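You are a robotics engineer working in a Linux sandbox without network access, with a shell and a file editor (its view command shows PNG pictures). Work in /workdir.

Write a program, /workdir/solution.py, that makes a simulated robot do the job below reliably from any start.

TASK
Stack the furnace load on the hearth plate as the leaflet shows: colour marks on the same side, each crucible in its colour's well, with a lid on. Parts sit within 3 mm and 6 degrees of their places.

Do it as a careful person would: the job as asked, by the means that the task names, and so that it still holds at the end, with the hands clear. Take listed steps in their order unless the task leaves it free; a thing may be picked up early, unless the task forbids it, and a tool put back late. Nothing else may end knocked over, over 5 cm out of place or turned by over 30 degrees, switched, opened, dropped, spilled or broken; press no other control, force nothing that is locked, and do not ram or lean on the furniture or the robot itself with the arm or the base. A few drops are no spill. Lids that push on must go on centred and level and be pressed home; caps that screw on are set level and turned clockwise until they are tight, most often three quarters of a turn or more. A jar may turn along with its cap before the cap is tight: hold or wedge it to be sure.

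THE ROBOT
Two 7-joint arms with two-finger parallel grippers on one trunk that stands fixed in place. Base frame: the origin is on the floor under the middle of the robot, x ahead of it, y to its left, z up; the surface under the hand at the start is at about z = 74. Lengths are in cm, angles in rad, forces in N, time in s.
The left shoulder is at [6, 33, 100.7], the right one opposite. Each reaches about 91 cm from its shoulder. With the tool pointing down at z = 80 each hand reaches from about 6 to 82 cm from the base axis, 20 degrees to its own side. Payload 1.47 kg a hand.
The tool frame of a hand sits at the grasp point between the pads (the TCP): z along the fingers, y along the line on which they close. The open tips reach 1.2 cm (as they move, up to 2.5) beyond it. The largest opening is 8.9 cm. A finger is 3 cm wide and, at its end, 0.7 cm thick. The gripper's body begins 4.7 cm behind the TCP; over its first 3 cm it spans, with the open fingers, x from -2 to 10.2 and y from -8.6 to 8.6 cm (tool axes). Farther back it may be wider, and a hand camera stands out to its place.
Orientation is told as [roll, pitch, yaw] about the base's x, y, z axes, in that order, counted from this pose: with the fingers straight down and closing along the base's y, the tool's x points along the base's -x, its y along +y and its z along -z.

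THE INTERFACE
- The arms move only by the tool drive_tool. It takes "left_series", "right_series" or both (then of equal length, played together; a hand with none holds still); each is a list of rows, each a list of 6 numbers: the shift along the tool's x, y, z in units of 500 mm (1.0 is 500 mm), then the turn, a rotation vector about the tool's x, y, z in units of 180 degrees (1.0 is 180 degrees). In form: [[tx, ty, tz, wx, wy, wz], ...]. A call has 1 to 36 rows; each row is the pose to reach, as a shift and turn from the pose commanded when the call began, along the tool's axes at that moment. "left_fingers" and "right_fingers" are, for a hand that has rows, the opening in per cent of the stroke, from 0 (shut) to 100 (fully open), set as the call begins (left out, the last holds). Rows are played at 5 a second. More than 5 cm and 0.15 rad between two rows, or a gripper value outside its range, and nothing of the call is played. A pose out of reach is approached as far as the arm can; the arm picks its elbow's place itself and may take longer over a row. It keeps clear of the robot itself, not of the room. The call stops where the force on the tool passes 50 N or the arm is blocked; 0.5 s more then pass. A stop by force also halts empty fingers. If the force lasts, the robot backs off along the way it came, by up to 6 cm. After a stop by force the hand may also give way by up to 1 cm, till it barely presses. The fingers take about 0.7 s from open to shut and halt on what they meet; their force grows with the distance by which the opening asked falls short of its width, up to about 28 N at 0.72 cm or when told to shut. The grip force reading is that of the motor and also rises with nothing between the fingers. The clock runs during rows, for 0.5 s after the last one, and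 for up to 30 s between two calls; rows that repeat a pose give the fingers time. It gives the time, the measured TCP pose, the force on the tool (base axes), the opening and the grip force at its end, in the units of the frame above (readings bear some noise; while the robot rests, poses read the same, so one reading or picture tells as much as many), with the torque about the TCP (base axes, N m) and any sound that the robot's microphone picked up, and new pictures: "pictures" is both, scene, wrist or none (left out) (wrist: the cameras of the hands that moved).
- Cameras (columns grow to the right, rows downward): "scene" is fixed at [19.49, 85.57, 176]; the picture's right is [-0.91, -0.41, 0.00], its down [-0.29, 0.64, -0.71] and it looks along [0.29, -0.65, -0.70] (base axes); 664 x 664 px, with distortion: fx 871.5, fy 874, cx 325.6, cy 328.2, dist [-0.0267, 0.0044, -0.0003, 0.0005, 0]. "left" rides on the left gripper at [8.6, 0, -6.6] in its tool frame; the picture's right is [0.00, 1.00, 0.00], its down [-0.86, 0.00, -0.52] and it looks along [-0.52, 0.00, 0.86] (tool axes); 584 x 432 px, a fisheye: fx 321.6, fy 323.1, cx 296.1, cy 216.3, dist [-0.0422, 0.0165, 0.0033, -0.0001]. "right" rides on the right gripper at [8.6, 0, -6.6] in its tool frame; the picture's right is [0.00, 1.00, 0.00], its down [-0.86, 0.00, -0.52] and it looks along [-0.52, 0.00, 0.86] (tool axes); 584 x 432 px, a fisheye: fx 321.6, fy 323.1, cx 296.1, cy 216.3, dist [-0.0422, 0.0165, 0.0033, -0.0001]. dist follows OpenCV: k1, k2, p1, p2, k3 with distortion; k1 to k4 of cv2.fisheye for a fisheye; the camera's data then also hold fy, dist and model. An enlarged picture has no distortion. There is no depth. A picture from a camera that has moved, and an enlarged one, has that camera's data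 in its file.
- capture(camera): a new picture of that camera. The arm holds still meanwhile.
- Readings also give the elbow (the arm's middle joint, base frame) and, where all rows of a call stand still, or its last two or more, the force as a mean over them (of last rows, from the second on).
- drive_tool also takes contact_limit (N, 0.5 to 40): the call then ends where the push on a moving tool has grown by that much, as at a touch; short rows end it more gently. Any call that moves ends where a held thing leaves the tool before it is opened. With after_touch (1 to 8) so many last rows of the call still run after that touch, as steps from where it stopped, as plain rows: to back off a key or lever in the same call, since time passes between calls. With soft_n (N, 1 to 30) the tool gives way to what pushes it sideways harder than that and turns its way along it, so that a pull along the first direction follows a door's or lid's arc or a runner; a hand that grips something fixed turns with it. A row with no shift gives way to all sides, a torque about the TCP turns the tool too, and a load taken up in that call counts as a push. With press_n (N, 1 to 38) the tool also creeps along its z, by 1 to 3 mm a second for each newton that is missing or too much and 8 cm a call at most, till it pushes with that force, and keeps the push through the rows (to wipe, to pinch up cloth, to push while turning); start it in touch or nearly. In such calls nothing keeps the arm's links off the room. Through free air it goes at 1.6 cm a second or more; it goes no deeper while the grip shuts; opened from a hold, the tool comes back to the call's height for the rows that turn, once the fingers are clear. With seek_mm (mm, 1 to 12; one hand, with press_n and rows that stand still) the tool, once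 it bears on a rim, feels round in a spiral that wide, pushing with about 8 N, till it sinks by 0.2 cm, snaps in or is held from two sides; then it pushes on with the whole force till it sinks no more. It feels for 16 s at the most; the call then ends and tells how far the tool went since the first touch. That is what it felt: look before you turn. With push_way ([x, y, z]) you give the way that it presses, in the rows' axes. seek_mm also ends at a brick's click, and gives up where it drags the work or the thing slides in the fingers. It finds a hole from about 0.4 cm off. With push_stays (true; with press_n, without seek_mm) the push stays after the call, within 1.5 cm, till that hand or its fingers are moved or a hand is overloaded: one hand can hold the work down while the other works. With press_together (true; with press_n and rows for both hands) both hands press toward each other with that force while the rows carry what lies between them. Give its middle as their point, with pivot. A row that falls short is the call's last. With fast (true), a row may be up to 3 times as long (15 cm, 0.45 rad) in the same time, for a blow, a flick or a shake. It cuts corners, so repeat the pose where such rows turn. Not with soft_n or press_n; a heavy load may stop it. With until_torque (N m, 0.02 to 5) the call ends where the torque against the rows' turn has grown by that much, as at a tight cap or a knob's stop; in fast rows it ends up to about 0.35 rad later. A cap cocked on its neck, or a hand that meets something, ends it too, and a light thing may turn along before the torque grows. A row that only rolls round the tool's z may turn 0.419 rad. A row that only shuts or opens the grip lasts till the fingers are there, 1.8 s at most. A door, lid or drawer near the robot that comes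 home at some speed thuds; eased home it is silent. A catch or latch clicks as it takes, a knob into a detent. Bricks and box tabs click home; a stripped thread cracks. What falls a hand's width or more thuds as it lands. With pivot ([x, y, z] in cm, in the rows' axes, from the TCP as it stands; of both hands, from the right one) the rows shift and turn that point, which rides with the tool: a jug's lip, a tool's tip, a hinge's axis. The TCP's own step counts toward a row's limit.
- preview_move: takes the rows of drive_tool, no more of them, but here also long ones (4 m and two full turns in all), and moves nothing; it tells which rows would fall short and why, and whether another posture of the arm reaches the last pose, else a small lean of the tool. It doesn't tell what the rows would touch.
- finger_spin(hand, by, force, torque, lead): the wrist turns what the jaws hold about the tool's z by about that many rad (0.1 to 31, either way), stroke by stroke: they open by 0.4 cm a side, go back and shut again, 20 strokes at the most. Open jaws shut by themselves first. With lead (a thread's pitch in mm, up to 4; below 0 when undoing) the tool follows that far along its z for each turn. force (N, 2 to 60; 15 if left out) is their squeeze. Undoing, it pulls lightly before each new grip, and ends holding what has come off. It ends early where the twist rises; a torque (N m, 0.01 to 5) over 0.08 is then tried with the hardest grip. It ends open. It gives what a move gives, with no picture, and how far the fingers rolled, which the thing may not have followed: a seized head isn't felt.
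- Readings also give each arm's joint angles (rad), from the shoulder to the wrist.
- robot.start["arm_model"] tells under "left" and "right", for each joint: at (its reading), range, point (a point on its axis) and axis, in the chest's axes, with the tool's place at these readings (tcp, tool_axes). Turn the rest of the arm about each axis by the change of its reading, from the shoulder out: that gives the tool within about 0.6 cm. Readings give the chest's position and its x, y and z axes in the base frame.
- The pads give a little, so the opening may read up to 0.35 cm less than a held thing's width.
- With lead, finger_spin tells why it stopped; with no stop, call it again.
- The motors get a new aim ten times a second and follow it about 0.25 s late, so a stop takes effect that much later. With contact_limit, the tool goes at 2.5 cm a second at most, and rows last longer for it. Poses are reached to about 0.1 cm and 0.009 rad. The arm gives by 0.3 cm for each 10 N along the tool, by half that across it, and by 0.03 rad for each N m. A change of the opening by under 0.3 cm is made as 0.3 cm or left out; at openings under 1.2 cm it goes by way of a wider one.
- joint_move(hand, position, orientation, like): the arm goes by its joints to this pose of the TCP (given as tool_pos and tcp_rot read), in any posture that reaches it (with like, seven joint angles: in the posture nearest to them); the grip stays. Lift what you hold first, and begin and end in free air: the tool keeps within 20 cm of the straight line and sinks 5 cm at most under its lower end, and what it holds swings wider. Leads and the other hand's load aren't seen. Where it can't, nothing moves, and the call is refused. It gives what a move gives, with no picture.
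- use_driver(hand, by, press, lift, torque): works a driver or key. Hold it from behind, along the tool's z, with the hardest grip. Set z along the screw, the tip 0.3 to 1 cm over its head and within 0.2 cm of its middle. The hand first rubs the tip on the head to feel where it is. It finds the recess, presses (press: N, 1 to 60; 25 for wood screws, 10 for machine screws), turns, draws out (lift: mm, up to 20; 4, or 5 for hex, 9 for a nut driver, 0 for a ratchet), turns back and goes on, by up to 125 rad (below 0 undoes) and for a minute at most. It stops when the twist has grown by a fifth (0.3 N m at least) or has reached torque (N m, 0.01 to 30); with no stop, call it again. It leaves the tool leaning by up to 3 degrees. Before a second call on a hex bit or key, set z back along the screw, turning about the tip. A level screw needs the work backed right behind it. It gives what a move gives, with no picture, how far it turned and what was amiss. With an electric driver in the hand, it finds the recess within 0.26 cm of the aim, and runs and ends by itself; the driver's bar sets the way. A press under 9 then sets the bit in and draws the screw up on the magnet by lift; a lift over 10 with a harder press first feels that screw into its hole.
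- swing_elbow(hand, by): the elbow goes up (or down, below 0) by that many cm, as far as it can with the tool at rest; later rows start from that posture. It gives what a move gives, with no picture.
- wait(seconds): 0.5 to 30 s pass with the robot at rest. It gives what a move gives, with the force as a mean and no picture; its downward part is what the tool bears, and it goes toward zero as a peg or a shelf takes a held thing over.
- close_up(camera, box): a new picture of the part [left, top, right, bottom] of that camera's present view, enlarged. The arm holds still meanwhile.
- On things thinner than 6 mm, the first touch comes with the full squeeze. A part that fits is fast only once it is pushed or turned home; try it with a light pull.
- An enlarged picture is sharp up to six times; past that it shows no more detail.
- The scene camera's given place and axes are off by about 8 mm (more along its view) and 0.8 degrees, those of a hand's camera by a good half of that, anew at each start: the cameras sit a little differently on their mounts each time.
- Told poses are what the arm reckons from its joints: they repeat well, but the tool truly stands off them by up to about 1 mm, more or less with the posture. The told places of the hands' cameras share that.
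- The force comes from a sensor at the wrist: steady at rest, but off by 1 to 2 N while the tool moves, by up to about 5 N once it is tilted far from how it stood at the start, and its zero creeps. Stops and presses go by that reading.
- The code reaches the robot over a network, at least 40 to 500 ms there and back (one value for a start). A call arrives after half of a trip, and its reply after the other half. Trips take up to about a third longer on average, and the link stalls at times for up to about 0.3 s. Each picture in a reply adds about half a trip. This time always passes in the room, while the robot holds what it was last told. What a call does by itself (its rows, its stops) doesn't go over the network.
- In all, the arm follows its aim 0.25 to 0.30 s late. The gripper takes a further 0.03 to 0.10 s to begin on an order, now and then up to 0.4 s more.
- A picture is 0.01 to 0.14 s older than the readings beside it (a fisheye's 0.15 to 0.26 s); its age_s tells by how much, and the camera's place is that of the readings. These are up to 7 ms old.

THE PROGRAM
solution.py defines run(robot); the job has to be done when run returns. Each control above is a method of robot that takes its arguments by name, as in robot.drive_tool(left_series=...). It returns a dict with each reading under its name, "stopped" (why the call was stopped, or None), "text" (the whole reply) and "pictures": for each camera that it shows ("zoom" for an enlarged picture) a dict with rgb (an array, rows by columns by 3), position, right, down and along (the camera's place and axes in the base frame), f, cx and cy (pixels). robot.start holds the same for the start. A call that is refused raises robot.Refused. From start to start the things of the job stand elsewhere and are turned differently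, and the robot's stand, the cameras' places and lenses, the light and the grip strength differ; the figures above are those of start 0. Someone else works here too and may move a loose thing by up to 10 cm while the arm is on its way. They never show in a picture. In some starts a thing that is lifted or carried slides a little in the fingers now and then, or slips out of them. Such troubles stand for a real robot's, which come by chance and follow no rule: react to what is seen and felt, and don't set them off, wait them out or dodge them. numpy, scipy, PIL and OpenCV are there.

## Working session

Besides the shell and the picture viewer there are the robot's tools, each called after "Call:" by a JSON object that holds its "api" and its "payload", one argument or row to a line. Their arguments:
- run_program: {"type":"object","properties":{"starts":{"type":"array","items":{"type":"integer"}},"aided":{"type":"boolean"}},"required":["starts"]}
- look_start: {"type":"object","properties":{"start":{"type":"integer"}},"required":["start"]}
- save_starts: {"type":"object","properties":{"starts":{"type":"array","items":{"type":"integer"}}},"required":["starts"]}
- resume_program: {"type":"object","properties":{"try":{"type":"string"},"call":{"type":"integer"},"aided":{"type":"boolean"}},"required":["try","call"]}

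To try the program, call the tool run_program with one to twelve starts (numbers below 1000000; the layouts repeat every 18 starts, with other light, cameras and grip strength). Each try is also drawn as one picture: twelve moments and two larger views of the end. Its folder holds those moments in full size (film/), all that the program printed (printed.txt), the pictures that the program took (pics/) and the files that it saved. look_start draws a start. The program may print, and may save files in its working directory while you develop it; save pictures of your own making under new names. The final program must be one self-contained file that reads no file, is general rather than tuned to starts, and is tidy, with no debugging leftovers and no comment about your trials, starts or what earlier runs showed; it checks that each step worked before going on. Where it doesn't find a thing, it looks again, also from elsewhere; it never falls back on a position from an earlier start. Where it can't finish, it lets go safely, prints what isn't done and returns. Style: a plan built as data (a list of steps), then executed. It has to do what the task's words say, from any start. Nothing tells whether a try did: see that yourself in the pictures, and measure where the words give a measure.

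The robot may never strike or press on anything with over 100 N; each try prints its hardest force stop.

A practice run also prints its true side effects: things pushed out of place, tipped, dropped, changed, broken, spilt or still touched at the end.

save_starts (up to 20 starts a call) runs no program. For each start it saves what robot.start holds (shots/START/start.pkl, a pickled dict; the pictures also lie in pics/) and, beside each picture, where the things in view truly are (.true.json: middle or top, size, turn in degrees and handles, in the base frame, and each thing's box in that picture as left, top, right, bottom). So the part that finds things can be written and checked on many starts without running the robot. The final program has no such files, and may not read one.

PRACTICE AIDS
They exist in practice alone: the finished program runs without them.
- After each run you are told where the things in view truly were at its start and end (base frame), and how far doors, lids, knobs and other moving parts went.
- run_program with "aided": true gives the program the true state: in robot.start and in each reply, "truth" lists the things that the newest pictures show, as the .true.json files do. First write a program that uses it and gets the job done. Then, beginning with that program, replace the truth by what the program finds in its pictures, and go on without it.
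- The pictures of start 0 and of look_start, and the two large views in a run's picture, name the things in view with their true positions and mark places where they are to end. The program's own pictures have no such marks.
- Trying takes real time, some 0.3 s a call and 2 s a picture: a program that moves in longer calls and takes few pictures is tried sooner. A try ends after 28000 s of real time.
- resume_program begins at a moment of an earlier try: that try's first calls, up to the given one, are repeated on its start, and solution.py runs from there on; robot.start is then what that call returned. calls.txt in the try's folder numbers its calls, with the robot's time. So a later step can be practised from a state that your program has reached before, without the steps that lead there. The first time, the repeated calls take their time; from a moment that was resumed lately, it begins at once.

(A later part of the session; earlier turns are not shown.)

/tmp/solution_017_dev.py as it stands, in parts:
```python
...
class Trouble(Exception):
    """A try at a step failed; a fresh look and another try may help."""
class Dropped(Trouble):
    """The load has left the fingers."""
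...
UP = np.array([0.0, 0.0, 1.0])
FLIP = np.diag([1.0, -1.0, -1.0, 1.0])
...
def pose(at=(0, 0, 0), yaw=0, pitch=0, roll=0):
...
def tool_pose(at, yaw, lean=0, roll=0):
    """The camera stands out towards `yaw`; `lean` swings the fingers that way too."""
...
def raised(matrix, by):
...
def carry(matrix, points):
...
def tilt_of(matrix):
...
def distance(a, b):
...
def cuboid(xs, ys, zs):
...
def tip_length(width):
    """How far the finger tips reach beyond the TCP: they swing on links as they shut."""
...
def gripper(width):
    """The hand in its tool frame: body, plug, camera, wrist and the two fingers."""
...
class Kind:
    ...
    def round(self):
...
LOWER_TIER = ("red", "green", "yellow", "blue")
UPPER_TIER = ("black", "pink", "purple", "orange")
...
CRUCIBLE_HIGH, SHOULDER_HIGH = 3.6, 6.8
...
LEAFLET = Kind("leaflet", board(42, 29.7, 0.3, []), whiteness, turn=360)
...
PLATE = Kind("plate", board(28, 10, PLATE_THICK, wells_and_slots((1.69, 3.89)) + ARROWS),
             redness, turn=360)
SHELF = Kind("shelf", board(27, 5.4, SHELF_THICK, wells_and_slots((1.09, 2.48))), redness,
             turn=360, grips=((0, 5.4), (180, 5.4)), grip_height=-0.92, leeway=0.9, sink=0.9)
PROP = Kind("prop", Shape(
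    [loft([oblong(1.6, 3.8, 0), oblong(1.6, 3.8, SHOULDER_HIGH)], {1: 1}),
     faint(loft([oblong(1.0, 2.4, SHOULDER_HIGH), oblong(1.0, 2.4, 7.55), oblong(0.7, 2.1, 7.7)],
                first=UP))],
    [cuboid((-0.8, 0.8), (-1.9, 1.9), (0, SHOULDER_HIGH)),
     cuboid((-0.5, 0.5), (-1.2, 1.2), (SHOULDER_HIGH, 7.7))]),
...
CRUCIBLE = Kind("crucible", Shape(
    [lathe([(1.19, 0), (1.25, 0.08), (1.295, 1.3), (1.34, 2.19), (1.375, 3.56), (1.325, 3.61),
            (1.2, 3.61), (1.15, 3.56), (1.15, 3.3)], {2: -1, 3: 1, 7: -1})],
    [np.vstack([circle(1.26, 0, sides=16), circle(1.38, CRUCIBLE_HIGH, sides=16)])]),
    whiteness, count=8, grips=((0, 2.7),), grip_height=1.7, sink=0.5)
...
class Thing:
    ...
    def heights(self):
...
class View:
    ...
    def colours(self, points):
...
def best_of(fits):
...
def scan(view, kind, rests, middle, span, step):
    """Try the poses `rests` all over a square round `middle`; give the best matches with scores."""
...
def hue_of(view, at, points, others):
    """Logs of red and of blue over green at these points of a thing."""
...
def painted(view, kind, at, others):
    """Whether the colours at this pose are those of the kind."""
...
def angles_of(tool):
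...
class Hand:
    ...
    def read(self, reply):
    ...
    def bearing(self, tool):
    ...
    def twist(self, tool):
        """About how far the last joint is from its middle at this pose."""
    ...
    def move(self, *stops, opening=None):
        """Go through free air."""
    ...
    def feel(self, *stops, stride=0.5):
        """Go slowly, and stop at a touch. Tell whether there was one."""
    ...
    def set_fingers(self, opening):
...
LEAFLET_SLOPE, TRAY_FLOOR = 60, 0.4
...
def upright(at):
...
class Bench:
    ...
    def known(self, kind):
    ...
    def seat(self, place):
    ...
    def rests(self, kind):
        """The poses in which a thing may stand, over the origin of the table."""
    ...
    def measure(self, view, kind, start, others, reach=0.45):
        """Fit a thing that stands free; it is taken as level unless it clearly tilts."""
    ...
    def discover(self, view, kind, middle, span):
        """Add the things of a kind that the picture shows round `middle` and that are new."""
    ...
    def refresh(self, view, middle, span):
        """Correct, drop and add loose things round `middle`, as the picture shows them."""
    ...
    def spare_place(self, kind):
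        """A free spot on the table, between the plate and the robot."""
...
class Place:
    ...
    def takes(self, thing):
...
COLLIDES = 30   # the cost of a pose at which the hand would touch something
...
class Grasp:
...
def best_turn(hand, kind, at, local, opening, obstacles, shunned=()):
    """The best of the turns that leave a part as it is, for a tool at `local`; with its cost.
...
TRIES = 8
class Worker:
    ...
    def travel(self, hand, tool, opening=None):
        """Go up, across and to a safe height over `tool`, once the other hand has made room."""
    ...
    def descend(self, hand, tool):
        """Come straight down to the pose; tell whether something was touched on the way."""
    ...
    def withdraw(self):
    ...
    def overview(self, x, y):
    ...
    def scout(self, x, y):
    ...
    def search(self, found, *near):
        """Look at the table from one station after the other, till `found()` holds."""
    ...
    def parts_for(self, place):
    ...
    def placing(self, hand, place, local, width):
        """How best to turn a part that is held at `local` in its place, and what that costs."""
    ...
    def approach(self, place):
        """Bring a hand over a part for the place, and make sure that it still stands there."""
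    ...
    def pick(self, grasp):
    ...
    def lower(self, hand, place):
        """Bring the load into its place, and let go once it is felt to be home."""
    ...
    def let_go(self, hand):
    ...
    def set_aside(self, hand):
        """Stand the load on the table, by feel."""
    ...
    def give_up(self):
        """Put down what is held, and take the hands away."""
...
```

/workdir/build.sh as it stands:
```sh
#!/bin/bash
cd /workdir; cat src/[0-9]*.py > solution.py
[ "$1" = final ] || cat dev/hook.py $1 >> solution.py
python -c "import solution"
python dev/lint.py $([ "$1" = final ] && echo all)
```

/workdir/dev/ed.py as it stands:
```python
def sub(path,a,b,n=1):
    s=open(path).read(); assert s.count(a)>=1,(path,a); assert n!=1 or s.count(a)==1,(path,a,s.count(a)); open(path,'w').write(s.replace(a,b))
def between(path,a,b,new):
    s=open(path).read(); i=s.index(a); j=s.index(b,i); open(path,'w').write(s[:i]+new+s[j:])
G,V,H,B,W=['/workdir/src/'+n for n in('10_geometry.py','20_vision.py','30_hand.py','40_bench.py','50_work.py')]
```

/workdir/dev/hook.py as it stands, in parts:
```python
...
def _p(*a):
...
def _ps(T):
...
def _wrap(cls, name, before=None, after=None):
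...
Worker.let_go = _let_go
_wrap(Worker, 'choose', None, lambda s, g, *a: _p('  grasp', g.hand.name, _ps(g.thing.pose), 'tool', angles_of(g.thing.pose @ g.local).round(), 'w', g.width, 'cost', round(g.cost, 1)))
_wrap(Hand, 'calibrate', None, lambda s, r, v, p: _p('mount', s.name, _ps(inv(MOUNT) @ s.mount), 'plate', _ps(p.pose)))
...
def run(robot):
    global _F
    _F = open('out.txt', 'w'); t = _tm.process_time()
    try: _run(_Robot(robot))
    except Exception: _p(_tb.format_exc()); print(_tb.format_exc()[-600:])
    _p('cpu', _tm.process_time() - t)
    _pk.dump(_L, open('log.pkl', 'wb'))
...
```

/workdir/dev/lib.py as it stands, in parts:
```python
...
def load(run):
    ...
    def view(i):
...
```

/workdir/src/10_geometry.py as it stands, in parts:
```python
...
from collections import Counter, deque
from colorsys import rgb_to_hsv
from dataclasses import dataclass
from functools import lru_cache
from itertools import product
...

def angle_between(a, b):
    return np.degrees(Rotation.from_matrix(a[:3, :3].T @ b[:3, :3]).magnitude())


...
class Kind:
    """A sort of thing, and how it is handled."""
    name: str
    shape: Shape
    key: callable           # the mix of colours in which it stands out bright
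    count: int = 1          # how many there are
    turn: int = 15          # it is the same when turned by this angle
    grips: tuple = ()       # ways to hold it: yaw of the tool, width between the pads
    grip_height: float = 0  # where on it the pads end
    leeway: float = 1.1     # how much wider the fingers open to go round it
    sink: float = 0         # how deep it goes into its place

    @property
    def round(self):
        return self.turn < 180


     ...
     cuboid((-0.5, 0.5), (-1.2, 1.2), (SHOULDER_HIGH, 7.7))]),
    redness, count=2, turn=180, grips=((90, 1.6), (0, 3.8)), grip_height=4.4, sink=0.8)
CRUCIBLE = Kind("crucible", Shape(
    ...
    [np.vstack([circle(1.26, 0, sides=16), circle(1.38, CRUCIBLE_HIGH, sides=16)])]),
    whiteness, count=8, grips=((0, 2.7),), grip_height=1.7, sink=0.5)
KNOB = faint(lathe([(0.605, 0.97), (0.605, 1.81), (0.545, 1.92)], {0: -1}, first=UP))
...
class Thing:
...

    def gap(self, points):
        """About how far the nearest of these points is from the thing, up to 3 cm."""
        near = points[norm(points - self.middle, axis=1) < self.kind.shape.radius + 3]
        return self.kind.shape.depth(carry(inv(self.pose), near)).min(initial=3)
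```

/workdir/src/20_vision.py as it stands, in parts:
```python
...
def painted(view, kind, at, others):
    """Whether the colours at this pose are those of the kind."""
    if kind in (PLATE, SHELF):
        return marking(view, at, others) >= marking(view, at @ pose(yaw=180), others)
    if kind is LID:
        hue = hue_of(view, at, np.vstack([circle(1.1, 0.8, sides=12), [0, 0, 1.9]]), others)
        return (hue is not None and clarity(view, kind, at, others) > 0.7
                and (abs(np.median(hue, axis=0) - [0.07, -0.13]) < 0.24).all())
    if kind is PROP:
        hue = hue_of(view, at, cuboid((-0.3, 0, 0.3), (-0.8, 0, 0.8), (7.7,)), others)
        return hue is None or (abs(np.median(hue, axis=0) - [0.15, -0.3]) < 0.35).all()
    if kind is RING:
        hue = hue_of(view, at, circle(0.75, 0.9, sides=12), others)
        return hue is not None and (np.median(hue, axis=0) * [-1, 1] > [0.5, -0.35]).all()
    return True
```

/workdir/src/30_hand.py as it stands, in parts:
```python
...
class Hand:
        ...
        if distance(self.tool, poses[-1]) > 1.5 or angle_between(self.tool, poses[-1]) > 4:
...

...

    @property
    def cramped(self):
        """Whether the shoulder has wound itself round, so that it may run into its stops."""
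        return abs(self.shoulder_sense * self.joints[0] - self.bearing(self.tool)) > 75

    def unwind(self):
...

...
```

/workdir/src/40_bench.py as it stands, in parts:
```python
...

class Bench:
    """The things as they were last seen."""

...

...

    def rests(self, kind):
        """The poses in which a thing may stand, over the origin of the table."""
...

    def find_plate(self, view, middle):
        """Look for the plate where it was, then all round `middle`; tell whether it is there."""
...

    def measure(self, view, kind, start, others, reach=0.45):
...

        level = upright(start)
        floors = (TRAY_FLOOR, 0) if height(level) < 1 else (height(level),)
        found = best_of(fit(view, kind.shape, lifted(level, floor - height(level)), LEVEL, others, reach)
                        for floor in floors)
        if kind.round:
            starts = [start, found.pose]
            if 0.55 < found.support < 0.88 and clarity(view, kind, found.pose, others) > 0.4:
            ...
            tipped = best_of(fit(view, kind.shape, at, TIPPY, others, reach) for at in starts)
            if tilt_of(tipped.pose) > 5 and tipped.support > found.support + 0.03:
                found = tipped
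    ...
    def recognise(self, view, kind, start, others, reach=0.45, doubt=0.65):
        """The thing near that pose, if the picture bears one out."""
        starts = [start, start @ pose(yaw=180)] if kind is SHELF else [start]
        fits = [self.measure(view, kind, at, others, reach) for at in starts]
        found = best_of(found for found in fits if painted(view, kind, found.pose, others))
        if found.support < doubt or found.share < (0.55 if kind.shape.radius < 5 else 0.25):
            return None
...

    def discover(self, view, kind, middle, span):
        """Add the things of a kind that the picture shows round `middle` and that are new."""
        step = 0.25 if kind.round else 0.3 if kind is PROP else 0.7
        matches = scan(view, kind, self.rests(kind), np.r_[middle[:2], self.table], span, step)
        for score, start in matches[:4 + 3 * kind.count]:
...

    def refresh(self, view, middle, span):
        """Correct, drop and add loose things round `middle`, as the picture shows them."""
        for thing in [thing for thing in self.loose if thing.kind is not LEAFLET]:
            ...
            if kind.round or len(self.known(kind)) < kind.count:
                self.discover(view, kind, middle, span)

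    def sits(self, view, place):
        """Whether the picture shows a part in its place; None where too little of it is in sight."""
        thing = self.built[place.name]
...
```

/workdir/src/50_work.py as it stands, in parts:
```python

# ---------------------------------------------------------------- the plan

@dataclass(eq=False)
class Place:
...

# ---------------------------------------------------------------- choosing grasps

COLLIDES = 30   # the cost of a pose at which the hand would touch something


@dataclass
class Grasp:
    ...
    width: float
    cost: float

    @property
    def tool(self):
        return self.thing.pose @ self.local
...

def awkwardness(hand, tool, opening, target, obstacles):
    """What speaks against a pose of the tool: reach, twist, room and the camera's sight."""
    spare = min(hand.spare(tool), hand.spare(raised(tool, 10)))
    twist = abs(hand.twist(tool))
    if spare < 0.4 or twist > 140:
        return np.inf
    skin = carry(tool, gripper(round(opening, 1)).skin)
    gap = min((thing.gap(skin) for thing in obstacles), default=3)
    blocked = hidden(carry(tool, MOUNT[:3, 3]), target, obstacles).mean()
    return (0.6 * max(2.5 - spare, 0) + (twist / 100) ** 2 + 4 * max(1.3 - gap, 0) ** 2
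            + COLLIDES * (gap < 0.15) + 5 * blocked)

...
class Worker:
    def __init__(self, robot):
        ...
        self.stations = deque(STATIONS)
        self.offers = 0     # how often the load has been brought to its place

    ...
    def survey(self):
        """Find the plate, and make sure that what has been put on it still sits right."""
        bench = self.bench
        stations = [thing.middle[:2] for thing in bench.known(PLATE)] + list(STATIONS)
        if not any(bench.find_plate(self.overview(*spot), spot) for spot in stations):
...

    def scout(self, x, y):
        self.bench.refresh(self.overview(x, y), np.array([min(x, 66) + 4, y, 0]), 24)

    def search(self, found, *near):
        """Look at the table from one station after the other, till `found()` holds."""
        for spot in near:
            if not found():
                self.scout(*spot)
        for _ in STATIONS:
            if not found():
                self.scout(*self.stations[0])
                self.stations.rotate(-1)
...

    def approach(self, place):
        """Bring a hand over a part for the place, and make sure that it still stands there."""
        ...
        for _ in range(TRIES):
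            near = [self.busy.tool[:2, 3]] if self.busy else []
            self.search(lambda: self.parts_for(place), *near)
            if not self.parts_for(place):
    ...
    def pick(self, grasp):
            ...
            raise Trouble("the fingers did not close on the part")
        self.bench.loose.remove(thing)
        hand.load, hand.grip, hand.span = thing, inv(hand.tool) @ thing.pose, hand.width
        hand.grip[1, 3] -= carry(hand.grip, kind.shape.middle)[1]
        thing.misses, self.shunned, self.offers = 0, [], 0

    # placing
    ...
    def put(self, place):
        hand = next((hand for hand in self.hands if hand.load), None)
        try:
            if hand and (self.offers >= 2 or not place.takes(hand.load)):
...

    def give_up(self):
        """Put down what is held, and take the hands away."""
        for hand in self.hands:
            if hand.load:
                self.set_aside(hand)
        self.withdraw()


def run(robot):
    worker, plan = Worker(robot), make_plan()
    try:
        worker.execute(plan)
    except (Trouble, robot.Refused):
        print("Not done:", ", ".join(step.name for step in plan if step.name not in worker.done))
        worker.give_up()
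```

View /workdir/v/a.png

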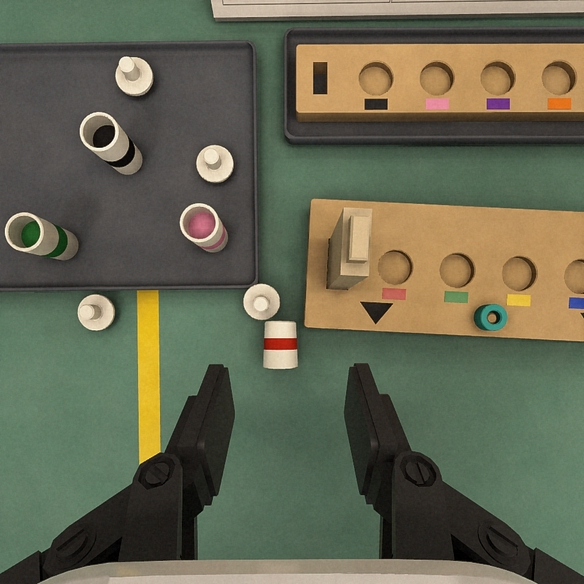

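```bash
cd /workdir; cp -r src /tmp/src_017; python - <<'E'
import sys; sys.path.insert(0,'dev')
from ed import *
# ---- move the plan in front of the vision code
s=open(W).read(); i=s.index('\n\n# ---------------------------------------------------------------- the plan'); j=s.index('\n\n# ---------------------------------------------------------------- choosing')
open('src/15_plan.py','w').write(s[i:j]); open(W,'w').write(s[:i]+s[j:])
sub(G,'from colorsys import rgb_to_hsv\n','from colorsys import rgb_to_hsv\nfrom contextlib import suppress\n')
sub(G,'''    sink: float = 0         # how deep it goes into its place
''','''    sink: float = 0         # how deep it goes into its place
    flank: float = 0        # if it can fall over: the height of its axis when it lies
''')
sub(G,"grip_height=4.4, sink=0.8)","grip_height=4.4, sink=0.8,\n    flank=0.8)")
sub(G,"grip_height=1.7, sink=0.5)","grip_height=1.7, sink=0.5, flank=1.3)")
sub(G,'''    def gap(self, points):''','''    @property
    def lying(self):
        return lies(self.pose)

    def gap(self, points):''')
sub(G,'''def angle_between(''','''def lies(matrix):
    return tilt_of(matrix) > 70


def angle_between(''')
between(B,'    def rests(self','    def find_plate','''    def rests(self, kind, lying=False):
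        """The poses in which a thing may stand or lie, over the origin of the table."""
        if kind is LEAFLET:
            return [pose((0, 0, 0.2), yaw, 0, LEAFLET_SLOPE) @ pose((0, 14.85, 0))
                    for yaw in range(-110, -65, 5)]
        floor = 0 if kind is PLATE else TRAY_FLOOR * 0.7
        if lying:
            return [pose((0, 0, floor + kind.flank), yaw, 88 if kind.round else 90)
                    @ pose(-kind.shape.middle) for yaw in range(0, 360, 12)]
        yaws = [0] if kind.round else range(0, 180, 15 if kind is PROP else 5)
        return [pose((0, 0, floor - kind.shape.corners[:, 2].min()), yaw) for yaw in yaws]

''')
sub(B,"        level = upright(start)\n","        level = start if lies(start) else upright(start)\n")
sub(B,"        if kind.round:\n            starts","        if kind.round or lies(start):\n            starts")
sub(B,"            if tilt_of(tipped.pose) > 5 and tipped.support > found.support + 0.03:","            if (tilt_of(inv(found.pose) @ tipped.pose) > 5\n                    and tipped.support > found.support + 0.03):")
between(B,"        starts = [start, start @ pose(yaw=180)] if kind is SHELF","        if found.support < doubt",'''        starts = [start, turned_round(kind, start)] if kind is SHELF or lies(start) else [start]
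        fits = [self.measure(view, kind, at, others, reach) for at in starts]
        found = best_of(found for found in fits if painted(view, kind, found.pose, others))
''')
sub(B,'''class Bench:''','''def turned_round(kind, at):
    """The pose in which a long thing fills the same spot the other way round."""
    middle = pose(carry(at, UP * SHOULDER_HIGH / 2 if kind is PROP else kind.shape.middle))
    return middle @ pose(yaw=180) @ inv(middle) @ at


class Bench:''')
sub(B,"def discover(self, view, kind, middle, span):","def discover(self, view, kind, middle, span, lying=False):")
sub(B,"        matches = scan(view, kind, self.rests(kind), np.r_[middle[:2], self.table], span, step)","        rests = self.rests(kind, lying)\n        matches = scan(view, kind, rests, np.r_[middle[:2], self.table], span, step)")
sub(B,'''    def refresh(self, view, middle, span):
        """Correct, drop and add loose things round `middle`, as the picture shows them."""''','''    def refresh(self, view, middle, span, sought=None):
        """Correct, drop and add loose things round `middle`, as the picture shows them.

        If one of the kind `sought` is still missing then, it may have fallen over.
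        """''')
sub(B,'''                self.discover(view, kind, middle, span)
''','''                self.discover(view, kind, middle, span)
        if sought and sought.flank and len(self.known(sought)) < sought.count:
            self.discover(view, sought, middle, span, lying=True)
''')
sub(V,'''        hue = hue_of(view, at, cuboid((-0.3, 0, 0.3), (-0.8, 0, 0.8), (7.7,)), others)
        return hue is None or''','''        tenon = cuboid((-0.3, 0, 0.3), (-0.8, 0, 0.8), (7.7,))
        if lies(at):
            tip, body = (view.colours(carry(at, tenon - UP * down)) for down in (0.45, 1.5))
            return np.median(norm(np.log(tip / body), axis=1)) < 0.3
        hue = hue_of(view, at, tenon, others)
        return hue is None or''')
# ---- grasps
sub(W,'''    cost: float

''','''    cost: float
    direct: bool        # whether the part can go straight to its place in this hold

''')
sub(W,'''def awkwardness(''','''def lying_holds(kind):
    """The like for a part that lies: steep holds, in which it can be stood up on the table."""
    for lean in (70, 55, -30):
        past_axis = kind.flank - 0.2 - 1.4 * np.cos(np.radians(lean))
        tips = tool_pose((np.sign(lean) * past_axis, 0, kind.grip_height + 0.6), 0, lean)
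        width = dict(kind.grips)[0]
        yield tips @ pose((0, 0, -tip_length(width))), width, 0


def awkwardness(''')
sub(W,'''    twist = abs(hand.twist(tool))
    if spare < 0.4 or twist > 140:
        return np.inf
''','''    twist = abs(hand.twist(tool))
    _, pitch, roll = angles_of(tool)
    if spare < 0.4 or twist > 140 or abs(roll) > 25 or not -75 < pitch < 40:
        return np.inf
''')
sub(W,'''    return (0.6 * max(2.5 - spare, 0) + (twist / 100) ** 2 + 4 * max(1.3 - gap, 0) ** 2
            + COLLIDES * (gap < 0.15) + 5 * blocked)''','''    return (0.6 * max(2.5 - spare, 0) + (twist / 100) ** 2 + (roll / 12) ** 2
            + 4 * max(1.3 - gap, 0) ** 2 + COLLIDES * (gap < 0.15) + 5 * blocked)''')
sub(W,'''    def scout(self, x, y):
        self.bench.refresh(self.overview(x, y), np.array([min(x, 66) + 4, y, 0]), 24)
''','''    def scout(self, x, y, sought):
        self.bench.refresh(self.overview(x, y), np.array([min(x, 66) + 4, y, 0]), 24, sought)
''')
sub(W,"def search(self, found, *near):","def search(self, found, sought=None):")
sub(W,'''        for spot in near:
            if not found():
                self.scout(*spot)
''','''        if sought and self.busy and not found():
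            self.scout(*self.busy.tool[:2, 3], sought)
''')
sub(W,"self.scout(*self.stations[0])","self.scout(*self.stations[0], sought)")
sub(W,'''            near = [self.busy.tool[:2, 3]] if self.busy else []
            self.search(lambda: self.parts_for(place), *near)''','''            self.search(lambda: self.parts_for(place), place.kind)''')
between(W,"        bench = self.bench\n        return best_turn(hand, place.kind","    def approach",'''        seat = self.bench.seat(place)
        skin = carry(seat, place.kind.shape.skin)
        obstacles = [thing for thing in self.bench.things() if thing.gap(skin) > 0.3]
        return best_turn(hand, place.kind, seat, local, width + 0.8, obstacles)

    def choose(self, place):
        """The part, hand and grasp that are least awkward, both to take it and to place it.

        Where no grasp will do for both, one that gets the part to a spare place is chosen.
        """
        kind, bench, grasps = place.kind, self.bench, []
        spare = bench.spare_place(kind)
        for goal, lying in ((place, False), (spare, False), (spare, True)):
            things = [thing for thing in self.parts_for(place) if thing.lying == lying]
            ways = (lying_holds if lying else holds)(kind) if things else ()
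            for hand, (local, width, drawback) in product(self.hands, ways):
                cost = drawback + DETOUR * (goal is spare)
                if cost > min((grasp.cost for grasp in grasps), default=np.inf):
                    continue
                cost += self.placing(hand, goal, local, width)[1]
                for thing in things if cost < np.inf else ():
                    turn, taking = best_turn(hand, kind, thing.pose, local, width + kind.leeway,
                                             bench.things(thing), self.shunned)
                    taking += distance(thing.pose, bench.seat(place)) / 15 + 2 * thing.misses
                    grasps.append(
                        Grasp(hand, thing, turn @ local, width, cost + taking, goal is place))
        best = min(grasps, key=lambda grasp: grasp.cost, default=None)
        if best is None or best.cost == np.inf:
            raise Trouble("no hand can reach the part")
        return best

''')
sub(W,"COLLIDES = 30   # the cost of a pose at which the hand would touch something\n","COLLIDES = 30   # the cost of a pose at which the hand would touch something\nDETOUR = 25     # the cost of putting a part down to take it anew\n")
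sub(W,"        thing.misses, self.shunned, self.offers = 0, [], 0\n",'''        thing.misses, self.shunned, self.offers = 0, [], 2 if grasp.direct else 0

    def fetch(self, place):
        """The hand with a part for the place, in a hold in which it may go in."""
        for _ in range(TRIES):
            hand = next((hand for hand in self.hands if hand.load), None)
            if hand is None:
                self.pick(self.approach(place))
            elif self.offers and place.takes(hand.load):
                self.offers -= 1
                return hand
            else:
                self.set_aside(hand)
        raise Trouble("the part cannot be held in a way that suits its place")
''')
sub(W,"# how often the load has been brought to its place","# how many more times the load may be brought to its place")
between(W,"        hand = next((hand for hand in self.hands if hand.load), None)\n        try:","        self.bench.loose.remove(thing)\n        self.bench.built",'''        try:
            hand = self.fetch(place)
            thing = self.lower(hand, place)
        except Dropped:
            self.scout(*self.busy.tool[:2, 3], place.kind)
            raise
''')
between(W,"    def give_up","def run",'''    def give_up(self):
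        """Put down what is held, at a spare place or else where it is, and take the hands away."""
        for hand in self.hands:
            with suppress(Trouble, self.robot.Refused):
                if hand.load:
                    self.set_aside(hand)
            with suppress(Trouble, self.robot.Refused):
                if hand.load:
                    hand.feel(raised(hand.aim, self.bench.table - hand.load.heights.min()))
                    self.let_go(hand)
        with suppress(Trouble, self.robot.Refused):
            self.withdraw()


''')
between(W,"    except (Trouble, robot.Refused):\n        print(\"Not","        worker.give_up()",'''    except Exception as error:
        undone = [step.name for step in plan if step.name not in worker.done]
        print(f"Giving up ({error}). Not done: {', '.join(undone)}")
''')
E
cat > dev/inject.py <<'E'

# ======== fault injection: topple some parts after they are picked
_inj = dict(rng=None, todo=None)
_pick = Worker.pick
def _topple(s, grasp):
    _pick(s, grasp)
    hand, thing = grasp.hand, grasp.thing
    if _inj['rng'] is None:
        _inj['rng'] = np.random.default_rng(int(abs(s.robot.start['left_tool_pos'][0]) * 1000))
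        _inj['todo'] = {None, *_inj['rng'].choice(LOWER_TIER + UPPER_TIER, 2, replace=False)}
    rng = _inj['rng']
    if thing.kind in (PROP, CRUCIBLE) and thing.colour in _inj['todo']:
        for k in range(300):
            at = thing.pose[:3, 3] + np.r_[rng.uniform(-1, 1, 2) * (2 + k / 15), 0]
            tool = tool_pose(at, hand.bearing(thing.pose) + rng.uniform(-120, 120), 0, rng.choice([-50, 50]))
            tool = raised(tool, s.bench.table + 0.6 - Thing(thing.kind, tool @ hand.grip).heights.min())
            skin = carry(tool, gripper(7.0).skin)
            if hand.spare(raised(tool, 8)) > 1 and min(t.gap(np.vstack([skin, carry(tool @ hand.grip, thing.kind.shape.skin)])) for t in s.bench.things()) > 1.2 and skin[:, 2].min() > s.bench.table + .5: break
        else: return
        _inj['todo'].discard(thing.colour)
        _p('!! INJECT topple', thing.kind.name, thing.colour, _ps(tool @ FLIP))
        s.travel(hand, tool); s.descend(hand, tool)
        hand.load = None; hand.set_fingers(7); hand.move(raised(hand.aim, 8))
        raise Dropped('injected')
Worker.pick = _topple
E
sed -i "s/_p('  grasp', g.hand.name,/_p('  grasp', g.hand.name, g.direct,/; s/except Exception: _p(_tb.format_exc())/except BaseException: _p(_tb.format_exc())/" dev/hook.py
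cat >> dev/hook.py <<'E'
_wrap(Worker, 'give_up', lambda s: _p('!! GIVE UP', _tb.format_exc()))
E
./build.sh dev/inject.py
```

```text
(no output)
```

```bash
cd /workdir && cat build.sh && wc -l src/*.py dev/*.py && cat dev/inject.py
```

```text
#!/bin/bash
cd /workdir; cat src/[0-9]*.py > solution.py
[ "$1" = final ] || cat dev/hook.py $1 >> solution.py
python -c "import solution"
python dev/lint.py $([ "$1" = final ] && echo all)
   344 src/10_geometry.py
    51 src/15_plan.py
   246 src/20_vision.py
   166 src/30_hand.py
   187 src/40_bench.py
   430 src/50_work.py
    51 dev/ba.py
    47 dev/base.py
    12 dev/e1.py
    34 dev/e2.py
    28 dev/e3.py
    42 dev/e4.py
    26 dev/e5.py
    10 dev/e6.py
     5 dev/ed.py
    83 dev/hook.py
    25 dev/inject.py
    29 dev/kin.py
    47 dev/lib.py
    27 dev/lint.py
    14 dev/mont.py
    40 dev/prof.py
     5 dev/show.py
    12 dev/slides.py
    12 dev/t1.py
    17 dev/t10.py
    12 dev/t11.py
     8 dev/t12.py
    17 dev/t13.py
    22 dev/t14.py
     8 dev/t15.py
     6 dev/t2.py
    13 dev/t20.py
    11 dev/t21.py
    13 dev/t22.py
     9 dev/t23.py
    11 dev/t24.py
     8 dev/t25.py
    10 dev/t26.py
    17 dev/t27.py
    18 dev/t28.py
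     7 dev/t29.py
    27 dev/t3.py
    10 dev/t30.py
    10 dev/t31.py
    17 dev/t32.py
    28 dev/t33.py
     7 dev/t34.py
    15 dev/t35.py
    17 dev/t36.py
    12 dev/t37.py
    14 dev/t38.py
    12 dev/t39.py
    39 dev/t4.py
    19 dev/t40.py
    15 dev/t41.py
    17 dev/t5.py
    25 dev/t6.py
    29 dev/t7.py
     9 dev/t8.py
    16 dev/t9.py
    49 dev/vis0.py
  2567 total

# ======== fault injection: topple some parts after they are picked
_inj = dict(rng=None, todo=None)
_pick = Worker.pick
def _topple(s, grasp):
    _pick(s, grasp)
    hand, thing = grasp.hand, grasp.thing
    if _inj['rng'] is None:
        _inj['rng'] = np.random.default_rng(int(abs(s.robot.start['left_tool_pos'][0]) * 1000))
        _inj['todo'] = {None, *_inj['rng'].choice(LOWER_TIER + UPPER_TIER, 2, replace=False)}
    rng = _inj['rng']
    if thing.kind in (PROP, CRUCIBLE) and thing.colour in _inj['todo']:
        for k in range(300):
            at = thing.pose[:3, 3] + np.r_[rng.uniform(-1, 1, 2) * (2 + k / 15), 0]
            tool = tool_pose(at, hand.bearing(thing.pose) + rng.uniform(-120, 120), 0, rng.choice([-50, 50]))
            tool = raised(tool, s.bench.table + 0.6 - Thing(thing.kind, tool @ hand.grip).heights.min())
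            skin = carry(tool, gripper(7.0).skin)
            if hand.spare(raised(tool, 8)) > 1 and min(t.gap(np.vstack([skin, carry(tool @ hand.grip, thing.kind.shape.skin)])) for t in s.bench.things()) > 1.2 and skin[:, 2].min() > s.bench.table + .5: break
        else: return
        _inj['todo'].discard(thing.colour)
        _p('!! INJECT topple', thing.kind.name, thing.colour, _ps(tool @ FLIP))
        s.travel(hand, tool); s.descend(hand, tool)
        hand.load = None; hand.set_fingers(7); hand.move(raised(hand.aim, 8))
        raise Dropped('injected')
Worker.pick = _topple
```

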